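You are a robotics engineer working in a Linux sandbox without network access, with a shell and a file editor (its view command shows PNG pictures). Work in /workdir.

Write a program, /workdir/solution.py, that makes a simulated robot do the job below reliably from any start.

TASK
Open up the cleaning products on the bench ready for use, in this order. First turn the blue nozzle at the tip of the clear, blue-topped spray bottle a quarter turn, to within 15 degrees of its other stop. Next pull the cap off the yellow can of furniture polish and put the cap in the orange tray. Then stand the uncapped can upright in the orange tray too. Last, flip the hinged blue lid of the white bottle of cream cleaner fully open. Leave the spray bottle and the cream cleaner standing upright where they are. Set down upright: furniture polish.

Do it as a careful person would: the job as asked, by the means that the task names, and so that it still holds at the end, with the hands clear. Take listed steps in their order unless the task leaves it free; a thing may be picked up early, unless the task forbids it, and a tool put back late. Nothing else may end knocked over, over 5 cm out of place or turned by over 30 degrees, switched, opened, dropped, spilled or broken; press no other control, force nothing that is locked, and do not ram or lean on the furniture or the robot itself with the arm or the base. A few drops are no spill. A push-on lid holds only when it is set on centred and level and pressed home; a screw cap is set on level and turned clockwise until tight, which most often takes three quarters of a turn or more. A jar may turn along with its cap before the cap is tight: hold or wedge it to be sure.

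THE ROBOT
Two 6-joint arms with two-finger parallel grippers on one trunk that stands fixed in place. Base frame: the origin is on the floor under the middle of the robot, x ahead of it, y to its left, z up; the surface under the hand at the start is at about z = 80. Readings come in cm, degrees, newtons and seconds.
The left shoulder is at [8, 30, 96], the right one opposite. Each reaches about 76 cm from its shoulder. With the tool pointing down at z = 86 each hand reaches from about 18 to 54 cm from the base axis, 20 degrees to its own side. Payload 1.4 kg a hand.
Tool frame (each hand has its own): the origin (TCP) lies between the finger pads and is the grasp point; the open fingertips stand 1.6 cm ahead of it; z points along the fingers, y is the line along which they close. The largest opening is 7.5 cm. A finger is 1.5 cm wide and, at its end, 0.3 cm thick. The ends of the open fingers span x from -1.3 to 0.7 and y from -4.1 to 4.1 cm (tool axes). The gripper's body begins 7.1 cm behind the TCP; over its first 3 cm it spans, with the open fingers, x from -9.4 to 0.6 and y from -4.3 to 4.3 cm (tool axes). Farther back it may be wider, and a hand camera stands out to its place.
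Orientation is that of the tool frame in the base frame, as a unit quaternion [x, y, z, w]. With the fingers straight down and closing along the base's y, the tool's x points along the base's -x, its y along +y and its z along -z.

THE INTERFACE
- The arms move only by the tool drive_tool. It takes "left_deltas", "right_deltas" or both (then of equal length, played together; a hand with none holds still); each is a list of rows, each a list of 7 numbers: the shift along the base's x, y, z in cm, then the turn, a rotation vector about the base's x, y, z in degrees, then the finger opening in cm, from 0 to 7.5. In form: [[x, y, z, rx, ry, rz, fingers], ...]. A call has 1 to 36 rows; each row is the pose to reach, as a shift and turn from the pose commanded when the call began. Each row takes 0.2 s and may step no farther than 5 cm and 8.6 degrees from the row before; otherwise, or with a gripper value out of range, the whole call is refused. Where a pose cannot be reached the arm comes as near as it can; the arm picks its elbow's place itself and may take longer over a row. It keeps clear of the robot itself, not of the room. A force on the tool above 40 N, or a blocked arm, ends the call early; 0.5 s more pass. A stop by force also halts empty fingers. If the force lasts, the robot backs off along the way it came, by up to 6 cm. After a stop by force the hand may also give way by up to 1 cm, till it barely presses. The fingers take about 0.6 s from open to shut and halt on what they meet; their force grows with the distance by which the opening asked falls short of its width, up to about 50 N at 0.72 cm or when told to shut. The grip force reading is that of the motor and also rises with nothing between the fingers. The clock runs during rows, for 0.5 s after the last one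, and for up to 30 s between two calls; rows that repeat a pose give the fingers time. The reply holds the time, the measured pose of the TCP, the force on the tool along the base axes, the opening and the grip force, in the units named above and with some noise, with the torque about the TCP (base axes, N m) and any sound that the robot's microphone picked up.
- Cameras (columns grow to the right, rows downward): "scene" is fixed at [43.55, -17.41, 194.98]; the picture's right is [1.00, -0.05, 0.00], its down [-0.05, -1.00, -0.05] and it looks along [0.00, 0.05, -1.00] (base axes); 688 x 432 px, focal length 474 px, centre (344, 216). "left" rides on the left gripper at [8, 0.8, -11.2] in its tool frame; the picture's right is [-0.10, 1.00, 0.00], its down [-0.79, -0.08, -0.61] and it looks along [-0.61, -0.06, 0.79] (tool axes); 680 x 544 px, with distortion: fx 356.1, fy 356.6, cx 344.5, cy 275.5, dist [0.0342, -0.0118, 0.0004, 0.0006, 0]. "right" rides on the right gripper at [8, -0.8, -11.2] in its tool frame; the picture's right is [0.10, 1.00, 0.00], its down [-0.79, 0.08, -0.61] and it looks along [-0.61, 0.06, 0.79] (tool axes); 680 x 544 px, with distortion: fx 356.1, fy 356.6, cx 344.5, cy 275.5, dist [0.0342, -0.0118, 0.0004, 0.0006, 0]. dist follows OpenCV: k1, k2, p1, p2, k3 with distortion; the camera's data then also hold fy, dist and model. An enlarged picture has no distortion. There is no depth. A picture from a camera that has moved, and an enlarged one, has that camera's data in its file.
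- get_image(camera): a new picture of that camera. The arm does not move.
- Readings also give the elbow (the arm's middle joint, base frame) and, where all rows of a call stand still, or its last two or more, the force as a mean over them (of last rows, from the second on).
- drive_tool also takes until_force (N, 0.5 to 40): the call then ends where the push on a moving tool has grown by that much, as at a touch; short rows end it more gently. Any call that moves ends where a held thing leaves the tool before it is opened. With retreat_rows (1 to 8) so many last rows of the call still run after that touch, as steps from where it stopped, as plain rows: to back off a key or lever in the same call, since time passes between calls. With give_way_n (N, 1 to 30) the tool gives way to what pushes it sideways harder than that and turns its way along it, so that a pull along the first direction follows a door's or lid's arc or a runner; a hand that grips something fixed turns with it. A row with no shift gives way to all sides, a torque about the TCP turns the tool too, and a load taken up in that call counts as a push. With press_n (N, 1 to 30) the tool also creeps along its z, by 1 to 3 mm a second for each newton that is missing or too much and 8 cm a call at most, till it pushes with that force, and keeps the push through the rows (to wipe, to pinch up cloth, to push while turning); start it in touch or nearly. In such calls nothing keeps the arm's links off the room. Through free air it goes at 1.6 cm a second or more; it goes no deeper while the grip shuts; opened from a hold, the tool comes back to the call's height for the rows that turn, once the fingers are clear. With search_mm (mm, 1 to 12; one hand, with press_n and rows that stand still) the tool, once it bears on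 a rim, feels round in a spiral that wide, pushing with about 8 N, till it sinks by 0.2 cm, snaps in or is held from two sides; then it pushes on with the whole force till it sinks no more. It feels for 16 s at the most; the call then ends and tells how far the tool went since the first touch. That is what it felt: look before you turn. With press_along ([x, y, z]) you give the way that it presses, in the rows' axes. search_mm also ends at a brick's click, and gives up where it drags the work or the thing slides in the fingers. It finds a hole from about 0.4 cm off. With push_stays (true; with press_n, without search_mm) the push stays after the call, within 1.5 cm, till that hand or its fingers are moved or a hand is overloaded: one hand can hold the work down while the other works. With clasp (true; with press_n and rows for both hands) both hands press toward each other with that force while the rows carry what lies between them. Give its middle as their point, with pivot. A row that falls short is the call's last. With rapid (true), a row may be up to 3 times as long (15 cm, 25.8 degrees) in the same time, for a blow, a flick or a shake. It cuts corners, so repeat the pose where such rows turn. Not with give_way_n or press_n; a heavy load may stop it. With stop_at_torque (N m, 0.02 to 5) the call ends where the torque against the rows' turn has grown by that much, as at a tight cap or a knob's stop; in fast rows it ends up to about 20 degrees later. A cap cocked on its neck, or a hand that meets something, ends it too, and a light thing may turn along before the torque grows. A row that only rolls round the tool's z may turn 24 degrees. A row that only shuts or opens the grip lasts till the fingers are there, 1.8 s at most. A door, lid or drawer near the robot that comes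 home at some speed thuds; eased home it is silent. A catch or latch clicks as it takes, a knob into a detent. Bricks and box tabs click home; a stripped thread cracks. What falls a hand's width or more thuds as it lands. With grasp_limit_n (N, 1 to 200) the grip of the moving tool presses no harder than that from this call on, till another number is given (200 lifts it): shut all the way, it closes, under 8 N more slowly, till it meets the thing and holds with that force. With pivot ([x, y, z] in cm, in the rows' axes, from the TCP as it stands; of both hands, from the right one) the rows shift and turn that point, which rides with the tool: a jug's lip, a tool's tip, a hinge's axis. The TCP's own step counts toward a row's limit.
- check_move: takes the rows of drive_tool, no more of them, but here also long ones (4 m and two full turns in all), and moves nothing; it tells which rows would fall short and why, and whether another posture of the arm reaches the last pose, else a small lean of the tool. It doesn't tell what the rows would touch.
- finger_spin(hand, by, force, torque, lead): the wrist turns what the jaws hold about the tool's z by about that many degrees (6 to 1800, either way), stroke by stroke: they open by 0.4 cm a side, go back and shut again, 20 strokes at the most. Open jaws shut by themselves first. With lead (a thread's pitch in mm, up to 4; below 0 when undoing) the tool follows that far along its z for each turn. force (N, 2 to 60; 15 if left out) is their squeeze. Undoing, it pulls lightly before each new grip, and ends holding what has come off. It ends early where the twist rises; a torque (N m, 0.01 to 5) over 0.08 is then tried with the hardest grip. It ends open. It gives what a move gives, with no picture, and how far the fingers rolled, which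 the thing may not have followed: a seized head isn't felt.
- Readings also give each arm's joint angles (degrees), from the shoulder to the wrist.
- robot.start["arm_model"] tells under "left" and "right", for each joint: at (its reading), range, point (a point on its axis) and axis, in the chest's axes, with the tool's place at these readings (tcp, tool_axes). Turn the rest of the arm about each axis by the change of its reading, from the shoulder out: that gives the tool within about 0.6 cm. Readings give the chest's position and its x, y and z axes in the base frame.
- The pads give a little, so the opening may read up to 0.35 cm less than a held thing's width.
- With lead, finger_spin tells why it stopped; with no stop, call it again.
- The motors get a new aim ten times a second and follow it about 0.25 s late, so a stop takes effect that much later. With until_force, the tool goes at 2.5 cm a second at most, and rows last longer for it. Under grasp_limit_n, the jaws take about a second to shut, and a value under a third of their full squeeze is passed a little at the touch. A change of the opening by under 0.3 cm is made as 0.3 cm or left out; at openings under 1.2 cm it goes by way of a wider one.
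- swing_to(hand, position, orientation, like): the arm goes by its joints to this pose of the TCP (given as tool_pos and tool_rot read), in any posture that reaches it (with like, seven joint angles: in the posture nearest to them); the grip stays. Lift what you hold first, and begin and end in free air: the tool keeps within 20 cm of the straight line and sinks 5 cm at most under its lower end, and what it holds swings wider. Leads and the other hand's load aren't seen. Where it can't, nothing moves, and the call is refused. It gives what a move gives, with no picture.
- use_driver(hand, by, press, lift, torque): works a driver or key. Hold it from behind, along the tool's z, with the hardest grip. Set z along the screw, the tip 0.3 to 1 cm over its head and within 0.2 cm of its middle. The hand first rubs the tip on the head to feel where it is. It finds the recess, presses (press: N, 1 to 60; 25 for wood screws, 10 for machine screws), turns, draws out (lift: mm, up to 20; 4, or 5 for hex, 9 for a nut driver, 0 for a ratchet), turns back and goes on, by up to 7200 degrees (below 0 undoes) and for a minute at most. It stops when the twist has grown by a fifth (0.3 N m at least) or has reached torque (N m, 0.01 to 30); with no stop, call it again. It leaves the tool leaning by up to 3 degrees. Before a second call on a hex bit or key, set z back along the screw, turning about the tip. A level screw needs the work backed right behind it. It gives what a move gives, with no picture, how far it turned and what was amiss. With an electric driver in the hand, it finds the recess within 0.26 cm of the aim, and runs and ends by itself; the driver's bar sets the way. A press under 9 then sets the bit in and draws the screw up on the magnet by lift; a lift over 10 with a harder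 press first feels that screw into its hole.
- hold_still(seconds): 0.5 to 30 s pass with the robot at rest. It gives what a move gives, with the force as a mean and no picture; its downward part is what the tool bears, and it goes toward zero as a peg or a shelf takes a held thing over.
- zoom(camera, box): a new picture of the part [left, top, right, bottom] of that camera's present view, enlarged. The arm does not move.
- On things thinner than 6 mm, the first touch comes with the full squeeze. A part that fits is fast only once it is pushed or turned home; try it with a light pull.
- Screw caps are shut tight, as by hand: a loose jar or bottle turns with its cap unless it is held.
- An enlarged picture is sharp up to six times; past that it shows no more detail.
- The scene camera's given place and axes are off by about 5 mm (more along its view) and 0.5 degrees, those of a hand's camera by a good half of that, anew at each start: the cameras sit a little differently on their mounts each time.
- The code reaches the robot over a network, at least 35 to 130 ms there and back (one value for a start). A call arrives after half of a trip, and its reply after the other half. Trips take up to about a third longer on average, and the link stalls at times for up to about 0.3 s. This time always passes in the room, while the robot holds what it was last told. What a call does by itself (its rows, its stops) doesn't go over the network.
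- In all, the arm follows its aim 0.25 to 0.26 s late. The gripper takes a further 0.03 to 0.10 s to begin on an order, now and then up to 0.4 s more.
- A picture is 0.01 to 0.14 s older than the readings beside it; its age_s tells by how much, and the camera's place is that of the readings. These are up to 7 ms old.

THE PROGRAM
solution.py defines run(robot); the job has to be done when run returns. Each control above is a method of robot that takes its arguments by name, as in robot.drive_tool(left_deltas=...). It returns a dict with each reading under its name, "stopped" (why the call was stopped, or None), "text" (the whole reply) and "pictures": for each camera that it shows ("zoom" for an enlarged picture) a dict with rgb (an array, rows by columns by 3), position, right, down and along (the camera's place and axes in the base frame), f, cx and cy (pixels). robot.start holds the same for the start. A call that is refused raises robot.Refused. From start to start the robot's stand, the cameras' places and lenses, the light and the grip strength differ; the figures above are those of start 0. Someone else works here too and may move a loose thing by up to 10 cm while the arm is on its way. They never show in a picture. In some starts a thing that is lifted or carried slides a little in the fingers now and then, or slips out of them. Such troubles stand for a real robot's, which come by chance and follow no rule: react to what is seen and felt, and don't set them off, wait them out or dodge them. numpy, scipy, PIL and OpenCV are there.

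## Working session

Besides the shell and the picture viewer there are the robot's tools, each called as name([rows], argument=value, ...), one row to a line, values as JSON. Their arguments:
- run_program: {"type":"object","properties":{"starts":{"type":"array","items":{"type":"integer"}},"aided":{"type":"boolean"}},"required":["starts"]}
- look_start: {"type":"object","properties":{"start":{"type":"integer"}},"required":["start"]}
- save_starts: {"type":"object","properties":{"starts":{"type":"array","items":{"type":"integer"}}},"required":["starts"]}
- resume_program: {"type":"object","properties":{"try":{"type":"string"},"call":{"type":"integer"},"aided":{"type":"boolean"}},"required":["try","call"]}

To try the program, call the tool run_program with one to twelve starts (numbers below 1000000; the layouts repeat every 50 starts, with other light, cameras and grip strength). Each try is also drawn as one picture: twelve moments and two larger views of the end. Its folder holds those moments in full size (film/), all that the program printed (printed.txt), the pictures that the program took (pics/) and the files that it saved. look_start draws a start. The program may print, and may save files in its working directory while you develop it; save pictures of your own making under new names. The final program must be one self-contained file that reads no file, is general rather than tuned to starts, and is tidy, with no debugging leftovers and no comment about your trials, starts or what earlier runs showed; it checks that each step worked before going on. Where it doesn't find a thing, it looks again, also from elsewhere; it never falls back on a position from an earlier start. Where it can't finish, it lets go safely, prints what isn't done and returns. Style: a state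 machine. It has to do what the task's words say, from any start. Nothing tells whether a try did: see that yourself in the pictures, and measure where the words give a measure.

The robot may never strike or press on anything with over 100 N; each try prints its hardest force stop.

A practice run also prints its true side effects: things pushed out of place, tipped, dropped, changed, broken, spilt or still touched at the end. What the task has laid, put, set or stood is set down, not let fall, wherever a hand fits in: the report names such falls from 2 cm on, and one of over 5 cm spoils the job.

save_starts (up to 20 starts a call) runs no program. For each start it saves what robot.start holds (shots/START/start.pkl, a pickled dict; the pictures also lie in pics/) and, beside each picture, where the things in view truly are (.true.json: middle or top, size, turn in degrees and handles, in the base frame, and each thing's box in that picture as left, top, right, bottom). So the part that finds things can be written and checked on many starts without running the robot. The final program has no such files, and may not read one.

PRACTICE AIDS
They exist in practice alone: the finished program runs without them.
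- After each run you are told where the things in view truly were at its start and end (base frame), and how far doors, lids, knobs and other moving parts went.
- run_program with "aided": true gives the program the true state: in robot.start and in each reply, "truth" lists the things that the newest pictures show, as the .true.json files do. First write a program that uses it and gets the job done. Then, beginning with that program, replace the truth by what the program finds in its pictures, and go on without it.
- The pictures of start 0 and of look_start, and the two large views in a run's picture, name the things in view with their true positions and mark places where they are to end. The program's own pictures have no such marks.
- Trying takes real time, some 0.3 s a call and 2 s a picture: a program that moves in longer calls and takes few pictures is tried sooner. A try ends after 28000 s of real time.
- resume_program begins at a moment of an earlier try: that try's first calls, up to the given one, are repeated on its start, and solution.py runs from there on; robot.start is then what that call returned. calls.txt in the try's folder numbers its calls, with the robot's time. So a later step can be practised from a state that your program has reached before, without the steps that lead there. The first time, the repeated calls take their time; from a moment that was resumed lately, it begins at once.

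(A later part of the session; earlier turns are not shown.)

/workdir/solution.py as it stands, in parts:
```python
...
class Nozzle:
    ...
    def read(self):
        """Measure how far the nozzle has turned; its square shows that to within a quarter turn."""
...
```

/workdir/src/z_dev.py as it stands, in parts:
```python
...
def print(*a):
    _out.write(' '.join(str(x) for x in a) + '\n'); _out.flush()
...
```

View /workdir/runs/070_start300604/film.png

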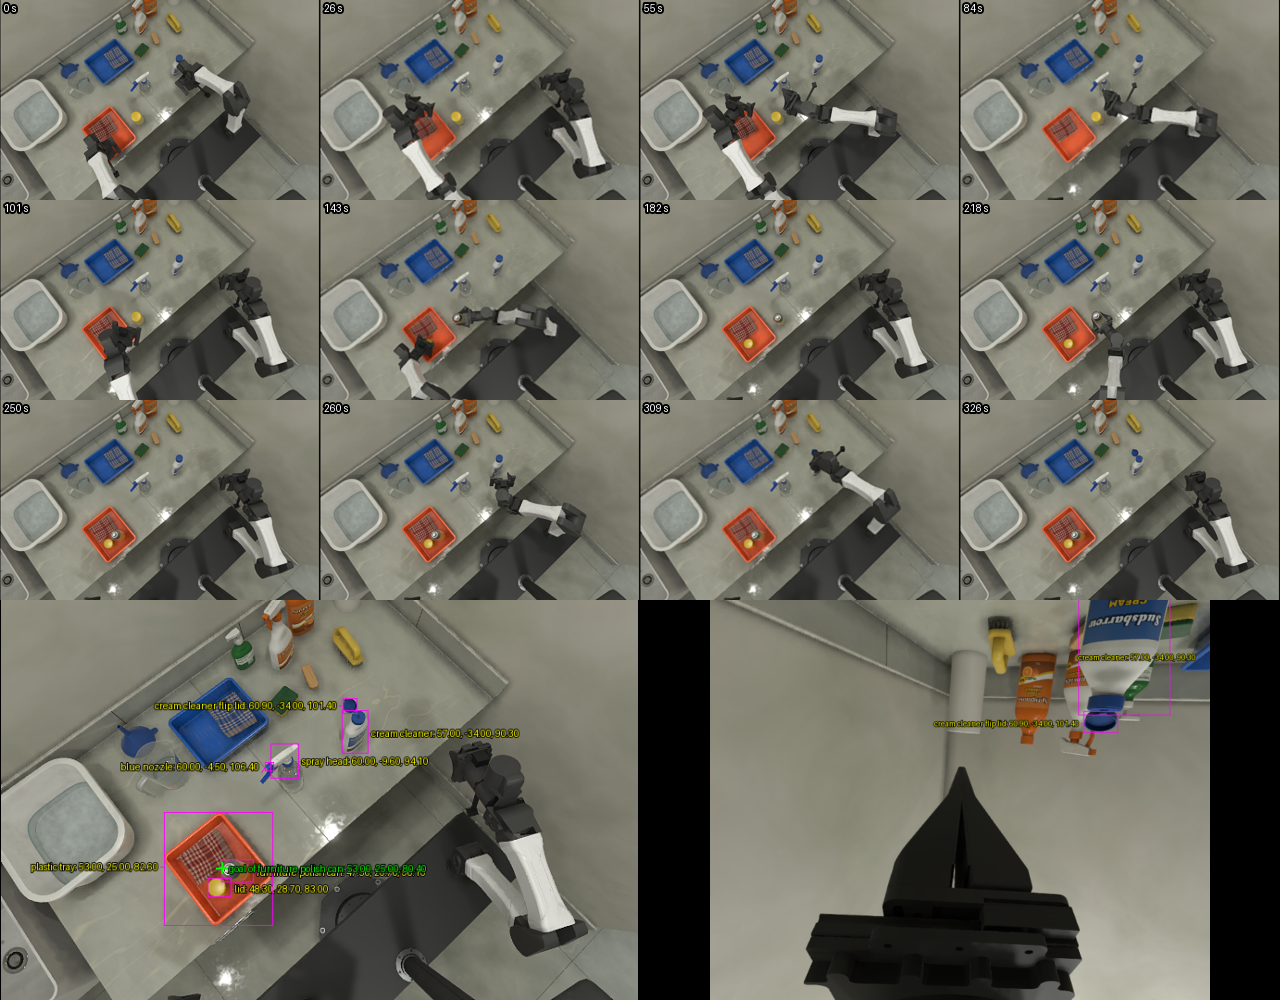

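View /workdir/runs/070_start300300/film.png

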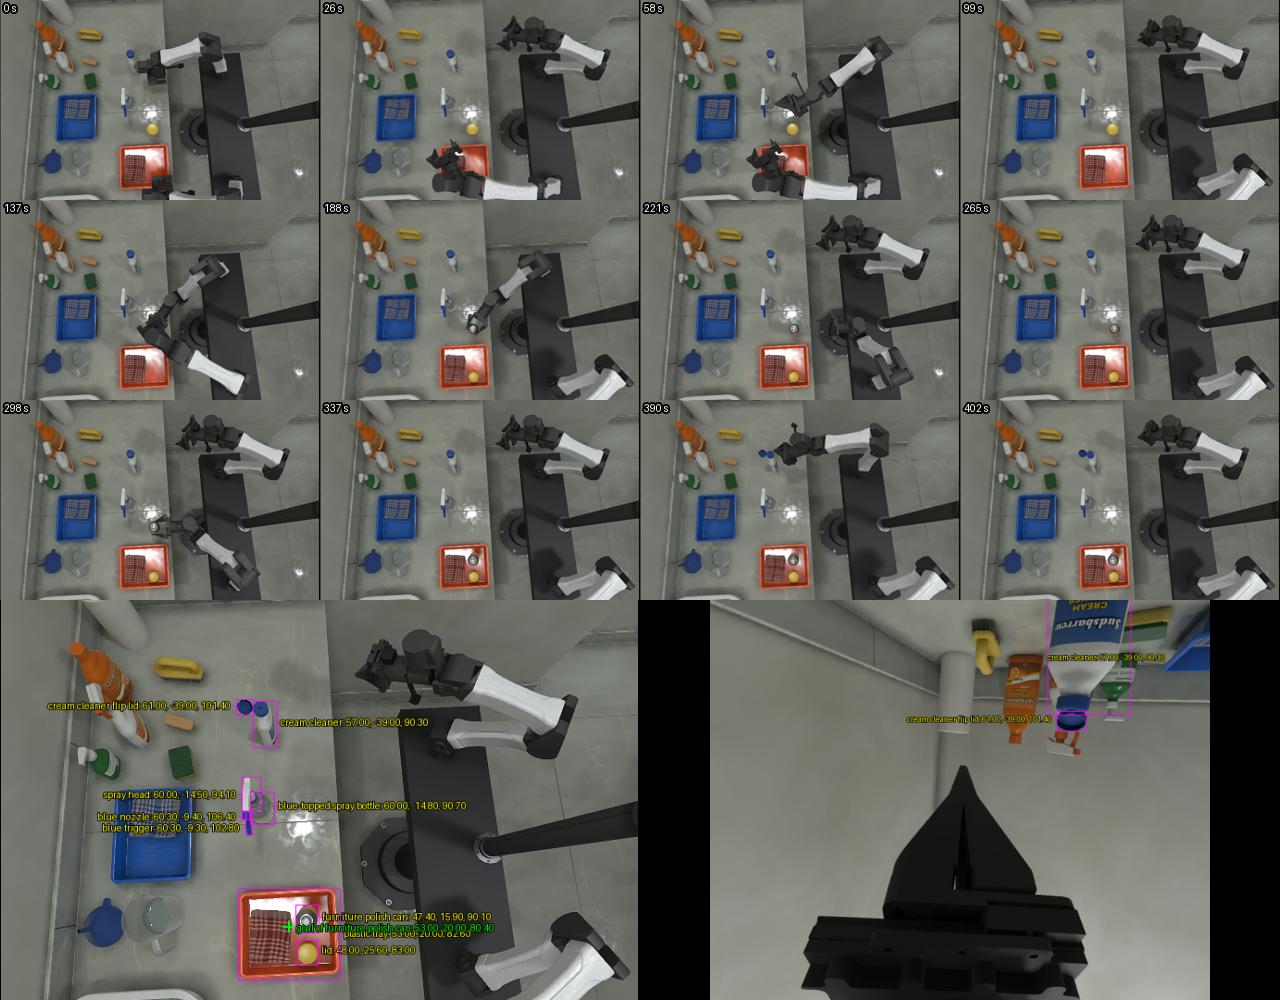

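run_program(starts=[400107,400213,400319,400424,400531,400636,400742,400847,400905,401016,401128,401249], aided=false)

```text
start 400107: the program ran to its end; ended at 274 s after 217 calls; force stops 0; side effects: none; picture: runs/071_start400107/film.png
truly, at the start (base frame, cm): blue nozzle middle [55.0, -4.6, 106.4], turned to 0.0 degrees (shut 0.0, open 90.0); furniture polish can middle [42.0, 6.0, 89.7], turned -90.0 degrees; tray top [48.0, 25.0, 80.4], turned 0.0 degrees; cream cleaner flip lid middle [52.0, -34.0, 101.0], turned to -0.0 degrees (shut 0.0, open 150.0); plastic tray middle [48.0, 25.0, 82.6], turned 0.0 degrees; cream cleaner middle [52.0, -34.0, 90.3], turned -90.0 degrees; checked cloth middle [53.4, 26.0, 80.7], its own corners [[59.6, 32.7, 80.9], [59.2, 33.0, 81.0], [59.4, 31.2, 81.3], [58.9, 31.1, 81.3]], 26% lying open; blue-topped spray bottle middle [55.0, -10.0, 90.7], turned -90.0 degrees; lid middle [42.0, 6.0, 99.0], turned -90.0 degrees; spray head middle [55.0, -9.8, 94.1], turned -90.0 degrees; blue trigger middle [55.0, -4.5, 102.8], turned to -0.0 degrees (shut 0.0, open 30.0); sponge middle [79.0, -26.0, 81.6]; nail brush middle [80.0, -39.0, 81.7], turned -20.0 degrees; measuring jug middle [82.5, 20.0, 87.2], turned 110.0 degrees
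truly, at the end (base frame, cm): blue nozzle middle [55.2, -4.6, 106.4], turned to 87.8 degrees (shut 0.0, open 90.0); furniture polish can middle [42.1, 21.2, 90.1], turned -90.0 degrees; tray top [48.0, 25.0, 80.4], turned 0.0 degrees; cream cleaner flip lid middle [55.9, -34.0, 101.4], turned to 150.0 degrees (shut 0.0, open 150.0); cream cleaner middle [52.0, -34.0, 90.3], turned -90.0 degrees; lid middle [43.7, 29.0, 83.0], turned -136.0 degrees; plastic tray middle [48.0, 25.0, 82.6], turned 0.0 degrees; spray head middle [55.0, -9.7, 94.1], turned -91.0 degrees; checked cloth middle [53.4, 26.0, 80.7], its own corners [[59.6, 32.7, 80.9], [59.2, 33.0, 81.0], [59.4, 31.2, 81.3], [58.9, 31.1, 81.3]], 26% lying open; blue-topped spray bottle middle [55.0, -9.9, 90.7], turned -91.0 degrees; blue trigger middle [55.2, -4.5, 102.8], turned to -0.0 degrees (shut 0.0, open 30.0)
truly, parts that move: blue nozzle turns from 0 (shut) to 90 (open) degrees: 0 at the start, 0 to 87.8 on the way, 87.8 at the end; cream cleaner flip lid turns from 0 (shut) to 150 (open) degrees: -0 at the start, -0 to 150 on the way, 150 at the end; blue trigger turns from 0 (shut) to 30 (open) degrees: -0 at the start, -0 to -0 on the way, -0 at the end; kitchen cleaner trigger turns from 0 (shut) to 20 (open) degrees: -0 at the start, -0 to -0 on the way, -0 at the end

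start 400213: the program ran to its end; ended at 312 s after 234 calls; force stops 0; side effects: none; picture: runs/071_start400213/film.png
truly, at the start (base frame, cm): blue nozzle middle [65.0, -4.6, 106.4], turned to 0.0 degrees (shut 0.0, open 90.0); furniture polish can middle [52.0, 6.0, 89.7], turned -90.0 degrees; tray top [58.0, 25.0, 80.4], turned 0.0 degrees; cream cleaner flip lid middle [62.0, -34.0, 101.0], turned to -0.0 degrees (shut 0.0, open 150.0); plastic tray middle [58.0, 25.0, 82.6], turned 0.0 degrees; cream cleaner middle [62.0, -34.0, 90.3], turned -90.0 degrees; checked cloth middle [63.4, 26.0, 80.7], its own corners [[69.6, 32.7, 80.9], [69.2, 33.0, 81.0], [69.4, 31.2, 81.3], [68.9, 31.1, 81.3]], 26% lying open; lid middle [52.0, 6.0, 99.0], turned -90.0 degrees; blue-topped spray bottle middle [65.0, -10.0, 90.7], turned -90.0 degrees; spray head middle [65.0, -9.8, 94.1], turned -90.0 degrees; top drawer middle [69.0, 42.0, 68.6], slid to 0.0 (shut 0.0, open 47.5); blue trigger middle [65.0, -4.5, 102.8], turned to -0.0 degrees (shut 0.0, open 30.0)
truly, at the end (base frame, cm): blue nozzle middle [65.2, -4.5, 106.4], turned to 89.0 degrees (shut 0.0, open 90.0); furniture polish can middle [51.1, 21.2, 90.1], turned -74.0 degrees; tray top [58.0, 25.0, 80.4], turned 0.0 degrees; cream cleaner flip lid middle [65.9, -34.0, 101.4], turned to 150.0 degrees (shut 0.0, open 150.0); cream cleaner middle [62.0, -33.9, 90.3], turned -90.0 degrees; lid middle [52.2, 27.7, 83.0], turned -46.0 degrees
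truly, parts that move: blue nozzle turns from 0 (shut) to 90 (open) degrees: 0 at the start, 0 to 89 on the way, 89 at the end; cream cleaner flip lid turns from 0 (shut) to 150 (open) degrees: -0 at the start, -0 to 150 on the way, 150 at the end; top drawer slides from 0 (shut) to 475 (open) mm: 0 at the start, 0 to 0 on the way, 0 at the end; blue trigger turns from 0 (shut) to 30 (open) degrees: -0 at the start, -0 to -0 on the way, -0 at the end; second drawer slides from 0 (shut) to 475 (open) mm: 0 at the start, 0 to 0 on the way, 0 at the end; kitchen cleaner trigger turns from 0 (shut) to 20 (open) degrees: -0 at the start, -0 to -0 on the way, -0 at the end

start 400319: the program ran to its end; ended at 273 s after 212 calls; force stops 0; side effects: none; picture: runs/071_start400319/film.png
truly, at the start (base frame, cm): blue nozzle middle [55.0, 0.4, 106.4], turned to 0.0 degrees (shut 0.0, open 90.0); furniture polish can middle [42.0, 11.0, 89.7], turned -90.0 degrees; tray top [48.0, 30.0, 80.4], turned 0.0 degrees; cream cleaner flip lid middle [52.0, -29.0, 101.0], turned to -0.0 degrees (shut 0.0, open 150.0); plastic tray middle [48.0, 30.0, 82.6], turned 0.0 degrees; checked cloth middle [53.4, 31.0, 80.7], its own corners [[59.6, 37.7, 80.9], [59.2, 38.0, 81.0], [59.4, 36.2, 81.3], [58.9, 36.1, 81.3]], 26% lying open; cream cleaner middle [52.0, -29.0, 90.3], turned -90.0 degrees; lid middle [42.0, 11.0, 99.0], turned -90.0 degrees; blue-topped spray bottle middle [55.0, -5.0, 90.7], turned -90.0 degrees; blue trigger middle [55.0, 0.5, 102.8], turned to -0.0 degrees (shut 0.0, open 30.0); spray head middle [55.0, -4.8, 94.1], turned -90.0 degrees; measuring jug middle [82.5, 25.0, 87.2], turned 110.0 degrees
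truly, at the end (base frame, cm): blue nozzle middle [55.2, 0.6, 106.4], turned to 88.5 degrees (shut 0.0, open 90.0); furniture polish can middle [42.1, 26.0, 90.1], turned -89.0 degrees; tray top [48.0, 30.0, 80.4], turned 0.0 degrees; cream cleaner flip lid middle [56.0, -29.0, 101.4], turned to 150.0 degrees (shut 0.0, open 150.0); cream cleaner middle [52.0, -29.0, 90.3], turned -90.0 degrees; lid middle [42.7, 32.9, 83.0], turned -62.0 degrees; plastic tray middle [48.0, 30.0, 82.6], turned 0.0 degrees; checked cloth middle [53.4, 31.0, 80.7], its own corners [[59.6, 37.7, 80.9], [59.2, 38.0, 81.0], [59.4, 36.2, 81.3], [58.9, 36.1, 81.3]], 26% lying open
truly, parts that move: blue nozzle turns from 0 (shut) to 90 (open) degrees: 0 at the start, 0 to 88.5 on the way, 88.5 at the end; cream cleaner flip lid turns from 0 (shut) to 150 (open) degrees: -0 at the start, -0 to 150 on the way, 150 at the end; blue trigger turns from 0 (shut) to 30 (open) degrees: -0 at the start, -0 to -0 on the way, -0 at the end; kitchen cleaner trigger turns from 0 (shut) to 20 (open) degrees: -0 at the start, -0 to -0 on the way, -0 at the end

start 400424: the program ran to its end; ended at 277 s after 208 calls; force stops 0; side effects: none; picture: runs/071_start400424/film.png
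truly, at the start (base frame, cm): blue nozzle middle [60.0, -4.6, 106.4], turned to 0.0 degrees (shut 0.0, open 90.0); furniture polish can middle [47.0, 6.0, 89.7], turned -90.0 degrees; tray top [53.0, 25.0, 80.4], turned 0.0 degrees; cream cleaner flip lid middle [57.0, -34.0, 101.0], turned to -0.0 degrees (shut 0.0, open 150.0); plastic tray middle [53.0, 25.0, 82.6], turned 0.0 degrees; cream cleaner middle [57.0, -34.0, 90.3], turned -90.0 degrees; checked cloth middle [58.4, 26.0, 80.7], its own corners [[64.6, 32.7, 80.9], [64.2, 33.0, 81.0], [64.4, 31.2, 81.3], [63.9, 31.1, 81.3]], 26% lying open; lid middle [47.0, 6.0, 99.0], turned -90.0 degrees; blue-topped spray bottle middle [60.0, -10.0, 90.7], turned -90.0 degrees; spray head middle [60.0, -9.8, 94.1], turned -90.0 degrees; top drawer middle [64.0, 42.0, 68.6], slid to 0.0 (shut 0.0, open 47.5); blue trigger middle [60.0, -4.5, 102.8], turned to -0.0 degrees (shut 0.0, open 30.0); second drawer middle [64.0, 42.0, 56.4], slid to 0.0 (shut 0.0, open 47.5)
truly, at the end (base frame, cm): blue nozzle middle [60.0, -4.6, 106.4], turned to 87.7 degrees (shut 0.0, open 90.0); furniture polish can middle [47.2, 21.1, 90.1], turned -76.0 degrees; tray top [53.0, 25.0, 80.4], turned 0.0 degrees; cream cleaner flip lid middle [61.0, -34.0, 101.4], turned to 150.0 degrees (shut 0.0, open 150.0); cream cleaner middle [57.0, -34.0, 90.3], turned -90.0 degrees; lid middle [48.4, 27.9, 83.0], turned -90.0 degrees; plastic tray middle [53.0, 25.0, 82.6], turned 0.0 degrees
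truly, parts that move: blue nozzle turns from 0 (shut) to 90 (open) degrees: 0 at the start, 0 to 87.7 on the way, 87.7 at the end; cream cleaner flip lid turns from 0 (shut) to 150 (open) degrees: -0 at the start, -0 to 150 on the way, 150 at the end; top drawer slides from 0 (shut) to 475 (open) mm: 0 at the start, 0 to 0 on the way, 0 at the end; blue trigger turns from 0 (shut) to 30 (open) degrees: -0 at the start, -0 to -0 on the way, -0 at the end; second drawer slides from 0 (shut) to 475 (open) mm: 0 at the start, 0 to 0 on the way, 0 at the end; kitchen cleaner trigger turns from 0 (shut) to 20 (open) degrees: -0 at the start, -0 to -0 on the way, -0 at the end

start 400531: the program ran to its end; ended at 319 s after 264 calls; force stops 0; side effects: none; picture: runs/071_start400531/film.png
truly, at the start (base frame, cm): blue nozzle middle [65.0, 0.4, 106.4], turned to 0.0 degrees (shut 0.0, open 90.0); furniture polish can middle [52.0, 11.0, 89.7], turned -90.0 degrees; tray top [58.0, 30.0, 80.4], turned 0.0 degrees; cream cleaner flip lid middle [62.0, -29.0, 101.0], turned to -0.0 degrees (shut 0.0, open 150.0); plastic tray middle [58.0, 30.0, 82.6], turned 0.0 degrees; cream cleaner middle [62.0, -29.0, 90.3], turned -90.0 degrees; lid middle [52.0, 11.0, 99.0], turned -90.0 degrees; checked cloth middle [63.4, 31.0, 80.7], its own corners [[69.6, 37.7, 80.9], [69.2, 38.0, 81.0], [69.4, 36.2, 81.3], [68.9, 36.1, 81.3]], 26% lying open; blue-topped spray bottle middle [65.0, -5.0, 90.7], turned -90.0 degrees; spray head middle [65.0, -4.8, 94.1], turned -90.0 degrees; top drawer middle [69.0, 47.0, 68.6], slid to 0.0 (shut 0.0, open 47.5)
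truly, at the end (base frame, cm): blue nozzle middle [65.0, 0.4, 106.4], turned to 88.9 degrees (shut 0.0, open 90.0); furniture polish can middle [52.4, 26.2, 90.1], turned -74.0 degrees; tray top [58.0, 30.0, 80.4], turned 0.0 degrees; cream cleaner flip lid middle [65.9, -29.0, 101.4], turned to 150.0 degrees (shut 0.0, open 150.0); lid middle [53.8, 32.9, 83.0], turned -90.0 degrees; cream cleaner middle [62.0, -29.0, 90.3], turned -91.0 degrees; plastic tray middle [58.0, 30.0, 82.6], turned 0.0 degrees
truly, parts that move: blue nozzle turns from 0 (shut) to 90 (open) degrees: 0 at the start, 0 to 89 on the way, 88.9 at the end; cream cleaner flip lid turns from 0 (shut) to 150 (open) degrees: -0 at the start, -0 to 150 on the way, 150 at the end; top drawer slides from 0 (shut) to 475 (open) mm: 0 at the start, 0 to 0 on the way, 0 at the end; blue trigger turns from 0 (shut) to 30 (open) degrees: -0 at the start, -0 to -0 on the way, -0 at the end; second drawer slides from 0 (shut) to 475 (open) mm: 0 at the start, 0 to 0 on the way, 0 at the end; third drawer slides from 0 (shut) to 475 (open) mm: 0 at the start, 0 to 0 on the way, 0 at the end

start 400636: the program ran to its end; ended at 277 s after 219 calls; force stops 0; side effects: none; picture: runs/071_start400636/film.png
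truly, at the start (base frame, cm): blue nozzle middle [60.0, -4.6, 106.4], turned to 0.0 degrees (shut 0.0, open 90.0); furniture polish can middle [47.0, 6.0, 89.7], turned -90.0 degrees; tray top [53.0, 25.0, 80.4], turned 0.0 degrees; cream cleaner flip lid middle [57.0, -34.0, 101.0], turned to -0.0 degrees (shut 0.0, open 150.0); plastic tray middle [53.0, 25.0, 82.6], turned 0.0 degrees; cream cleaner middle [57.0, -34.0, 90.3], turned -90.0 degrees; checked cloth middle [58.4, 26.0, 80.7], its own corners [[64.6, 32.7, 80.9], [64.2, 33.0, 81.0], [64.4, 31.2, 81.3], [63.9, 31.1, 81.3]], 26% lying open; lid middle [47.0, 6.0, 99.0], turned -90.0 degrees; blue-topped spray bottle middle [60.0, -10.0, 90.7], turned -90.0 degrees; spray head middle [60.0, -9.8, 94.1], turned -90.0 degrees; blue trigger middle [60.0, -4.5, 102.8], turned to -0.0 degrees (shut 0.0, open 30.0); second drawer middle [64.0, 42.0, 56.4], slid to 0.0 (shut 0.0, open 47.5); sponge middle [84.0, -26.0, 81.6]
truly, at the end (base frame, cm): blue nozzle middle [60.3, -4.5, 106.4], turned to 87.7 degrees (shut 0.0, open 90.0); furniture polish can middle [47.0, 21.2, 90.1], turned -74.0 degrees; tray top [53.0, 25.0, 80.4], turned 0.0 degrees; cream cleaner flip lid middle [61.0, -33.9, 101.4], turned to 150.0 degrees (shut 0.0, open 150.0); cream cleaner middle [57.0, -34.0, 90.3], turned -89.0 degrees; lid middle [48.7, 28.8, 83.0], turned -115.0 degrees; plastic tray middle [53.0, 25.0, 82.6], turned 0.0 degrees; spray head middle [60.1, -9.6, 94.1], turned -92.0 degrees
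truly, parts that move: blue nozzle turns from 0 (shut) to 90 (open) degrees: 0 at the start, 0 to 87.7 on the way, 87.7 at the end; cream cleaner flip lid turns from 0 (shut) to 150 (open) degrees: -0 at the start, -0 to 150 on the way, 150 at the end; blue trigger turns from 0 (shut) to 30 (open) degrees: -0 at the start, -0 to -0 on the way, -0 at the end; second drawer slides from 0 (shut) to 475 (open) mm: 0 at the start, 0 to 0 on the way, 0 at the end; third drawer slides from 0 (shut) to 475 (open) mm: 0 at the start, 0 to 0 on the way, 0 at the end

start 400742: the program ran to its end; ended at 316 s after 237 calls; force stops 0; side effects: none; picture: runs/071_start400742/film.png
truly, at the start (base frame, cm): blue nozzle middle [65.0, -4.6, 106.4], turned to 0.0 degrees (shut 0.0, open 90.0); furniture polish can middle [52.0, 6.0, 89.7], turned -90.0 degrees; tray top [58.0, 25.0, 80.4], turned 0.0 degrees; cream cleaner flip lid middle [62.0, -34.0, 101.0], turned to -0.0 degrees (shut 0.0, open 150.0); plastic tray middle [58.0, 25.0, 82.6], turned 0.0 degrees; cream cleaner middle [62.0, -34.0, 90.3], turned -90.0 degrees; checked cloth middle [63.4, 26.0, 80.7], its own corners [[69.6, 32.7, 80.9], [69.2, 33.0, 81.0], [69.4, 31.2, 81.3], [68.9, 31.1, 81.3]], 26% lying open; lid middle [52.0, 6.0, 99.0], turned -90.0 degrees; blue-topped spray bottle middle [65.0, -10.0, 90.7], turned -90.0 degrees; spray head middle [65.0, -9.8, 94.1], turned -90.0 degrees; top drawer middle [69.0, 42.0, 68.6], slid to 0.0 (shut 0.0, open 47.5); blue trigger middle [65.0, -4.5, 102.8], turned to -0.0 degrees (shut 0.0, open 30.0)
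truly, at the end (base frame, cm): blue nozzle middle [64.8, -4.5, 106.4], turned to 87.8 degrees (shut 0.0, open 90.0); furniture polish can middle [52.2, 21.1, 90.1], turned -74.0 degrees; tray top [58.0, 25.0, 80.4], turned 0.0 degrees; cream cleaner flip lid middle [66.0, -34.0, 101.4], turned to 150.0 degrees (shut 0.0, open 150.0); cream cleaner middle [62.0, -34.0, 90.3], turned -90.0 degrees; lid middle [53.6, 28.7, 83.0], turned -123.0 degrees
truly, parts that move: blue nozzle turns from 0 (shut) to 90 (open) degrees: 0 at the start, 0 to 87.8 on the way, 87.8 at the end; cream cleaner flip lid turns from 0 (shut) to 150 (open) degrees: -0 at the start, -0 to 150 on the way, 150 at the end; top drawer slides from 0 (shut) to 475 (open) mm: 0 at the start, 0 to 0 on the way, 0 at the end; blue trigger turns from 0 (shut) to 30 (open) degrees: -0 at the start, -0 to -0 on the way, -0 at the end; second drawer slides from 0 (shut) to 475 (open) mm: 0 at the start, 0 to 0 on the way, 0 at the end; third drawer slides from 0 (shut) to 475 (open) mm: 0 at the start, 0 to 0 on the way, 0 at the end; kitchen cleaner trigger turns from 0 (shut) to 20 (open) degrees: -0 at the start, -0 to -0 on the way, -0 at the end

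start 400847: the program ran to its end; ended at 264 s after 207 calls; force stops 0; side effects: none; picture: runs/071_start400847/film.png
truly, at the start (base frame, cm): blue nozzle middle [55.0, 0.4, 106.4], turned to 0.0 degrees (shut 0.0, open 90.0); furniture polish can middle [42.0, 11.0, 89.7], turned -90.0 degrees; tray top [48.0, 30.0, 80.4], turned 0.0 degrees; cream cleaner flip lid middle [52.0, -29.0, 101.0], turned to -0.0 degrees (shut 0.0, open 150.0); plastic tray middle [48.0, 30.0, 82.6], turned 0.0 degrees; checked cloth middle [53.4, 31.0, 80.7], its own corners [[59.6, 37.7, 80.9], [59.2, 38.0, 81.0], [59.4, 36.2, 81.3], [58.9, 36.1, 81.3]], 26% lying open; cream cleaner middle [52.0, -29.0, 90.3], turned -90.0 degrees; lid middle [42.0, 11.0, 99.0], turned -90.0 degrees; blue-topped spray bottle middle [55.0, -5.0, 90.7], turned -90.0 degrees; blue trigger middle [55.0, 0.5, 102.8], turned to -0.0 degrees (shut 0.0, open 30.0); spray head middle [55.0, -4.8, 94.1], turned -90.0 degrees; measuring jug middle [82.5, 25.0, 87.2], turned 110.0 degrees
truly, at the end (base frame, cm): blue nozzle middle [55.1, 0.3, 106.4], turned to 88.1 degrees (shut 0.0, open 90.0); furniture polish can middle [41.7, 26.0, 90.1], turned -90.0 degrees; tray top [48.0, 30.0, 80.4], turned 0.0 degrees; cream cleaner flip lid middle [55.9, -29.0, 101.4], turned to 149.7 degrees (shut 0.0, open 150.0); cream cleaner middle [52.0, -29.0, 90.3], turned -90.0 degrees; lid middle [42.1, 32.6, 83.0], turned -49.0 degrees; plastic tray middle [48.0, 30.0, 82.6], turned 0.0 degrees; checked cloth middle [53.4, 31.0, 80.7], its own corners [[59.6, 37.7, 80.9], [59.2, 38.0, 81.0], [59.4, 36.2, 81.3], [58.9, 36.1, 81.3]], 26% lying open; spray head middle [55.0, -4.8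, 94.1], turned -91.0 degrees
truly, parts that move: blue nozzle turns from 0 (shut) to 90 (open) degrees: 0 at the start, 0 to 88.1 on the way, 88.1 at the end; cream cleaner flip lid turns from 0 (shut) to 150 (open) degrees: -0 at the start, -0 to 149.7 on the way, 149.7 at the end; blue trigger turns from 0 (shut) to 30 (open) degrees: -0 at the start, -0 to -0 on the way, -0 at the end

start 400905: the program ran to its end; ended at 273 s after 202 calls; force stops 0; side effects: none; picture: runs/071_start400905/film.png
truly, at the start (base frame, cm): blue nozzle middle [60.0, -9.6, 106.4], turned to 0.0 degrees (shut 0.0, open 90.0); furniture polish can middle [47.0, 1.0, 89.7], turned -90.0 degrees; tray top [53.0, 20.0, 80.4], turned 0.0 degrees; cream cleaner flip lid middle [57.0, -39.0, 101.0], turned to -0.0 degrees (shut 0.0, open 150.0); plastic tray middle [53.0, 20.0, 82.6], turned 0.0 degrees; cream cleaner middle [57.0, -39.0, 90.3], turned -90.0 degrees; checked cloth middle [58.4, 21.0, 80.7], its own corners [[64.6, 27.7, 80.9], [64.2, 28.0, 81.0], [64.4, 26.2, 81.3], [63.9, 26.1, 81.3]], 26% lying open; blue-topped spray bottle middle [60.0, -15.0, 90.7], turned -90.0 degrees; spray head middle [60.0, -14.8, 94.1], turned -90.0 degrees; lid middle [47.0, 1.0, 99.0], turned -90.0 degrees; blue trigger middle [60.0, -9.5, 102.8], turned to -0.0 degrees (shut 0.0, open 30.0); top drawer middle [64.0, 37.0, 68.6], slid to 0.0 (shut 0.0, open 47.5); second drawer middle [64.0, 37.0, 56.4], slid to 0.0 (shut 0.0, open 47.5); sponge middle [84.0, -31.0, 81.6]
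truly, at the end (base frame, cm): blue nozzle middle [60.0, -9.5, 106.4], turned to 89.4 degrees (shut 0.0, open 90.0); furniture polish can middle [47.2, 16.1, 90.1], turned -89.0 degrees; cream cleaner flip lid middle [60.9, -39.0, 101.4], turned to 150.0 degrees (shut 0.0, open 150.0); cream cleaner middle [57.0, -39.0, 90.3], turned -90.0 degrees; lid middle [47.8, 23.6, 83.0], turned -120.0 degrees; spray head middle [60.0, -14.7, 94.1], turned -90.0 degrees; blue trigger middle [60.0, -9.5, 102.8], turned to -0.0 degrees (shut 0.0, open 30.0); blue-topped spray bottle middle [60.0, -14.9, 90.7], turned -90.0 degrees
truly, parts that move: blue nozzle turns from 0 (shut) to 90 (open) degrees: 0 at the start, 0 to 89.4 on the way, 89.4 at the end; cream cleaner flip lid turns from 0 (shut) to 150 (open) degrees: -0 at the start, -0 to 150 on the way, 150 at the end; blue trigger turns from 0 (shut) to 30 (open) degrees: -0 at the start, -0 to -0 on the way, -0 at the end; top drawer slides from 0 (shut) to 475 (open) mm: 0 at the start, 0 to 0 on the way, 0 at the end; second drawer slides from 0 (shut) to 475 (open) mm: 0 at the start, 0 to 0 on the way, 0 at the end

start 401016: the program ran to its end; ended at 270 s after 209 calls; force stops 0; side effects: none; picture: runs/071_start401016/film.png
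truly, at the start (base frame, cm): blue nozzle middle [65.0, -9.6, 106.4], turned to 0.0 degrees (shut 0.0, open 90.0); furniture polish can middle [52.0, 1.0, 89.7], turned -90.0 degrees; tray top [58.0, 20.0, 80.4], turned 0.0 degrees; cream cleaner flip lid middle [62.0, -39.0, 101.0], turned to -0.0 degrees (shut 0.0, open 150.0); plastic tray middle [58.0, 20.0, 82.6], turned 0.0 degrees; cream cleaner middle [62.0, -39.0, 90.3], turned -90.0 degrees; checked cloth middle [63.4, 21.0, 80.7], its own corners [[69.6, 27.7, 80.9], [69.2, 28.0, 81.0], [69.4, 26.2, 81.3], [68.9, 26.1, 81.3]], 26% lying open; blue-topped spray bottle middle [65.0, -15.0, 90.7], turned -90.0 degrees; lid middle [52.0, 1.0, 99.0], turned -90.0 degrees; spray head middle [65.0, -14.8, 94.1], turned -90.0 degrees; blue trigger middle [65.0, -9.5, 102.8], turned to -0.0 degrees (shut 0.0, open 30.0); top drawer middle [69.0, 37.0, 68.6], slid to 0.0 (shut 0.0, open 47.5); second drawer middle [69.0, 37.0, 56.4], slid to 0.0 (shut 0.0, open 47.5)
truly, at the end (base frame, cm): blue nozzle middle [64.8, -9.5, 106.4], turned to 87.7 degrees (shut 0.0, open 90.0); furniture polish can middle [51.2, 16.1, 90.1], turned -75.0 degrees; cream cleaner flip lid middle [66.0, -38.9, 101.4], turned to 150.0 degrees (shut 0.0, open 150.0); cream cleaner middle [62.0, -39.0, 90.3], turned -90.0 degrees; lid middle [52.2, 22.8, 83.0], turned -76.0 degrees; spray head middle [64.8, -14.6, 94.1], turned -90.0 degrees
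truly, parts that move: blue nozzle turns from 0 (shut) to 90 (open) degrees: 0 at the start, 0 to 87.7 on the way, 87.7 at the end; cream cleaner flip lid turns from 0 (shut) to 150 (open) degrees: -0 at the start, -0 to 150 on the way, 150 at the end; blue trigger turns from 0 (shut) to 30 (open) degrees: -0 at the start, -0 to -0 on the way, -0 at the end; top drawer slides from 0 (shut) to 475 (open) mm: 0 at the start, 0 to 0 on the way, 0 at the end; second drawer slides from 0 (shut) to 475 (open) mm: 0 at the start, 0 to 0 on the way, 0 at the end; kitchen cleaner trigger turns from 0 (shut) to 20 (open) degrees: -0 at the start, -0 to -0 on the way, -0 at the end

start 401128: the program ran to its end; ended at 288 s after 223 calls; force stops 0; side effects: none; picture: runs/071_start401128/film.png
truly, at the start (base frame, cm): blue nozzle middle [65.0, -4.6, 106.4], turned to 0.0 degrees (shut 0.0, open 90.0); furniture polish can middle [52.0, 6.0, 89.7], turned -90.0 degrees; tray top [58.0, 25.0, 80.4], turned 0.0 degrees; cream cleaner flip lid middle [62.0, -34.0, 101.0], turned to -0.0 degrees (shut 0.0, open 150.0); plastic tray middle [58.0, 25.0, 82.6], turned 0.0 degrees; cream cleaner middle [62.0, -34.0, 90.3], turned -90.0 degrees; checked cloth middle [63.4, 26.0, 80.7], its own corners [[69.6, 32.7, 80.9], [69.2, 33.0, 81.0], [69.4, 31.2, 81.3], [68.9, 31.1, 81.3]], 26% lying open; lid middle [52.0, 6.0, 99.0], turned -90.0 degrees; blue-topped spray bottle middle [65.0, -10.0, 90.7], turned -90.0 degrees; spray head middle [65.0, -9.8, 94.1], turned -90.0 degrees; top drawer middle [69.0, 42.0, 68.6], slid to 0.0 (shut 0.0, open 47.5); blue trigger middle [65.0, -4.5, 102.8], turned to -0.0 degrees (shut 0.0, open 30.0)
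truly, at the end (base frame, cm): blue nozzle middle [64.9, -4.5, 106.4], turned to 83.9 degrees (shut 0.0, open 90.0); furniture polish can middle [51.5, 21.3, 90.1], turned -88.0 degrees; tray top [58.0, 25.0, 80.4], turned 0.0 degrees; cream cleaner flip lid middle [65.9, -34.1, 101.4], turned to 150.0 degrees (shut 0.0, open 150.0); cream cleaner middle [62.0, -34.0, 90.3], turned -91.0 degrees; lid middle [53.3, 27.8, 83.0], turned -90.0 degrees
truly, parts that move: blue nozzle turns from 0 (shut) to 90 (open) degrees: 0 at the start, 0 to 83.9 on the way, 83.9 at the end; cream cleaner flip lid turns from 0 (shut) to 150 (open) degrees: -0 at the start, -0 to 150 on the way, 150 at the end; top drawer slides from 0 (shut) to 475 (open) mm: 0 at the start, 0 to 0 on the way, 0 at the end; blue trigger turns from 0 (shut) to 30 (open) degrees: -0 at the start, -0 to -0 on the way, -0 at the end; second drawer slides from 0 (shut) to 475 (open) mm: 0 at the start, 0 to 0 on the way, 0 at the end; kitchen cleaner trigger turns from 0 (shut) to 20 (open) degrees: -0 at the start, -0 to -0 on the way, -0 at the end

start 401249: the program ran to its end; ended at 288 s after 213 calls; force stops 0; side effects: none; picture: runs/071_start401249/film.png
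truly, at the start (base frame, cm): blue nozzle middle [55.0, 0.4, 106.4], turned to 0.0 degrees (shut 0.0, open 90.0); furniture polish can middle [42.0, 11.0, 89.7], turned -90.0 degrees; tray top [48.0, 30.0, 80.4], turned 0.0 degrees; cream cleaner flip lid middle [52.0, -29.0, 101.0], turned to -0.0 degrees (shut 0.0, open 150.0); plastic tray middle [48.0, 30.0, 82.6], turned 0.0 degrees; checked cloth middle [53.4, 31.0, 80.7], its own corners [[59.6, 37.7, 80.9], [59.2, 38.0, 81.0], [59.4, 36.2, 81.3], [58.9, 36.1, 81.3]], 26% lying open; cream cleaner middle [52.0, -29.0, 90.3], turned -90.0 degrees; lid middle [42.0, 11.0, 99.0], turned -90.0 degrees; blue-topped spray bottle middle [55.0, -5.0, 90.7], turned -90.0 degrees; blue trigger middle [55.0, 0.5, 102.8], turned to -0.0 degrees (shut 0.0, open 30.0); spray head middle [55.0, -4.8, 94.1], turned -90.0 degrees; measuring jug middle [82.5, 25.0, 87.2], turned 110.0 degrees
truly, at the end (base frame, cm): blue nozzle middle [54.9, 0.4, 106.4], turned to 88.5 degrees (shut 0.0, open 90.0); furniture polish can middle [41.6, 25.7, 90.1], turned -89.0 degrees; tray top [48.0, 30.0, 80.4], turned 0.0 degrees; cream cleaner flip lid middle [56.0, -29.0, 101.4], turned to 150.0 degrees (shut 0.0, open 150.0); cream cleaner middle [52.0, -29.0, 90.3], turned -90.0 degrees; lid middle [42.4, 32.5, 83.0], turned -46.0 degrees; plastic tray middle [48.0, 30.0, 82.6], turned 0.0 degrees; checked cloth middle [53.4, 31.0, 80.7], its own corners [[59.6, 37.7, 80.9], [59.2, 38.0, 81.0], [59.4, 36.2, 81.3], [58.9, 36.1, 81.3]], 26% lying open; spray head middle [55.0, -4.7, 94.1], turned -90.0 degrees
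truly, parts that move: blue nozzle turns from 0 (shut) to 90 (open) degrees: 0 at the start, 0 to 88.5 on the way, 88.5 at the end; cream cleaner flip lid turns from 0 (shut) to 150 (open) degrees: -0 at the start, -0 to 150 on the way, 150 at the end; blue trigger turns from 0 (shut) to 30 (open) degrees: -0 at the start, -0 to -0 on the way, -0 at the end
```

```bash
cd /workdir; cmp solution.py dev/final_v3.py && cmp solution.py runs/071_start401249/solution.py && cmp solution.py runs/070_start300101/solution.py && echo same; grep -n "print(\|open(\|pickle\|truth\|DEV\|TODO\|trial\b\|earlier\|time\.sleep" solution.py; grep -n "^import\|^from" solution.py; for d in runs/070_* runs/071_*; do if [ -s $d/printed.txt ]; then echo "$d: $(cut -c1-140 $d/printed.txt)"; fi; done
python3 - <<'E'
import ast,re,collections
s=open('/workdir/solution.py').read(); t=ast.parse(s); words=collections.Counter(re.findall(r'\w+',s))
names={n.name for n in ast.walk(t) if isinstance(n,(ast.FunctionDef,ast.ClassDef))}|{n.id for n in ast.walk(t) if isinstance(n,ast.Name) and isinstance(n.ctx,ast.Store) and n.id.isupper()}
print('unused:',[n for n in names if words[n]<2 and not n.startswith('__')], 'longest line', max(map(len,s.split('\n'))))
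E
```

```text
same
376:            def pixels(trial):
377:                points = self.points(trial)
1605:            print(f'The {thing.name} is not to be found.')
1665:                print(f'The {arm.side} hand found no safe place for the {arm.held.name}.')
1699:                print(f'Could not {state.value}: {trouble}.')
1702:            print(f'Not done: {state.value}.')
7:import collections
8:import contextlib
9:import enum
10:import itertools
12:import cv2
13:import numpy as np
14:from scipy.linalg import block_diag
15:from scipy.ndimage import distance_transform_edt
16:from scipy.optimize import least_squares
17:from scipy.spatial import ConvexHull, QhullError
18:from scipy.spatial.distance import cdist
19:from scipy.spatial.transform import Rotation
runs/070_start300300: Could not stand the can upright in the tray: the can has slid down in the fingers.
Could not stand the can upright in the tray: the can has slid down in the fingers.
runs/070_start300402: Could not stand the can upright in the tray: the can has slid down in the fingers.
runs/070_start300604: Could not stand the can upright in the tray: a move was stopped: stopped in row 7 (right hand): the held thing left the tool; the commanded 
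unused: [] longest line 120
```

View /workdir/runs/071_start401128/film.png

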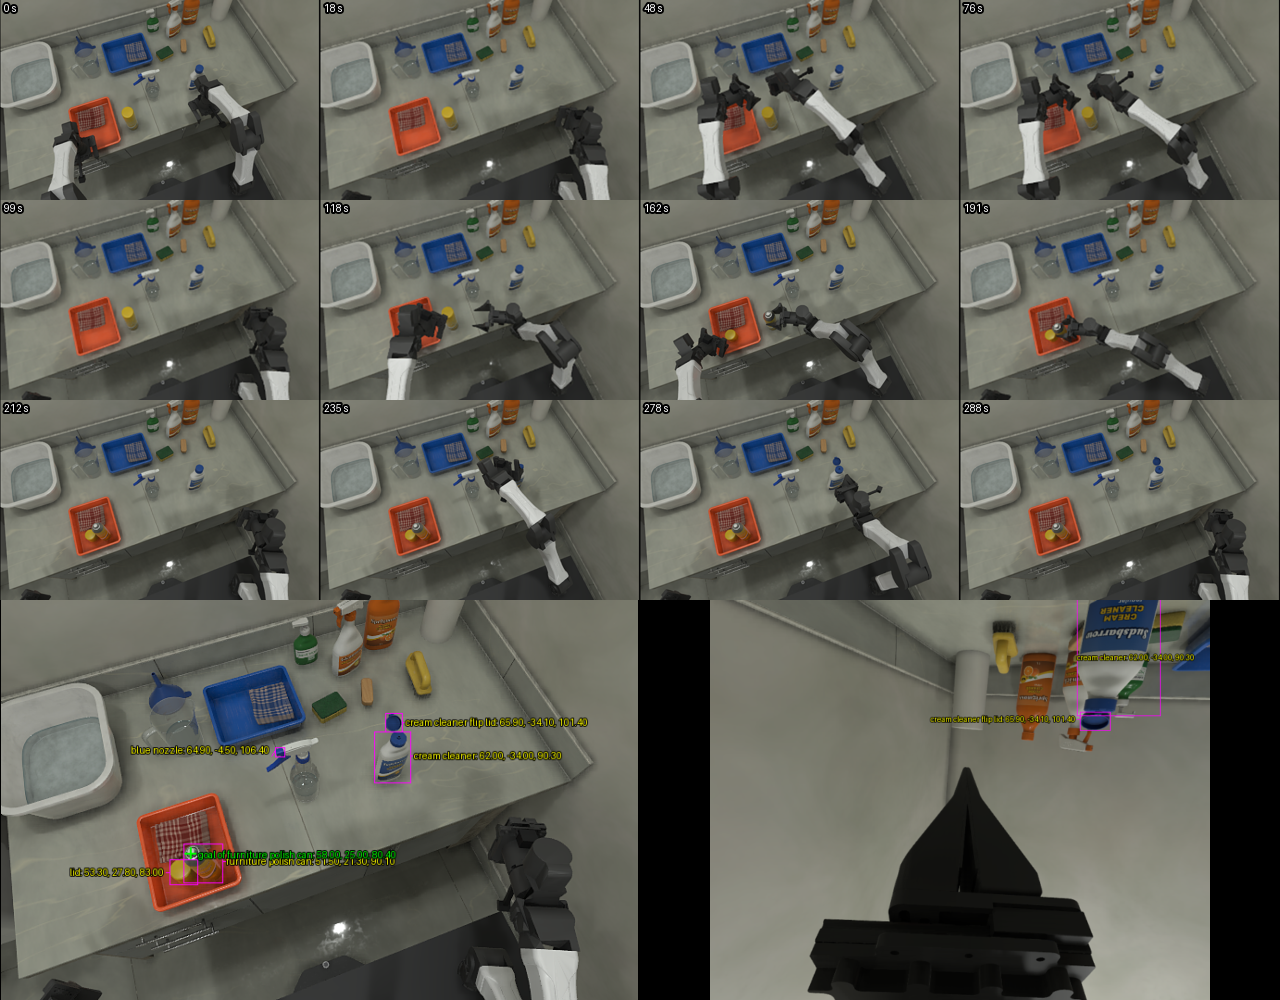

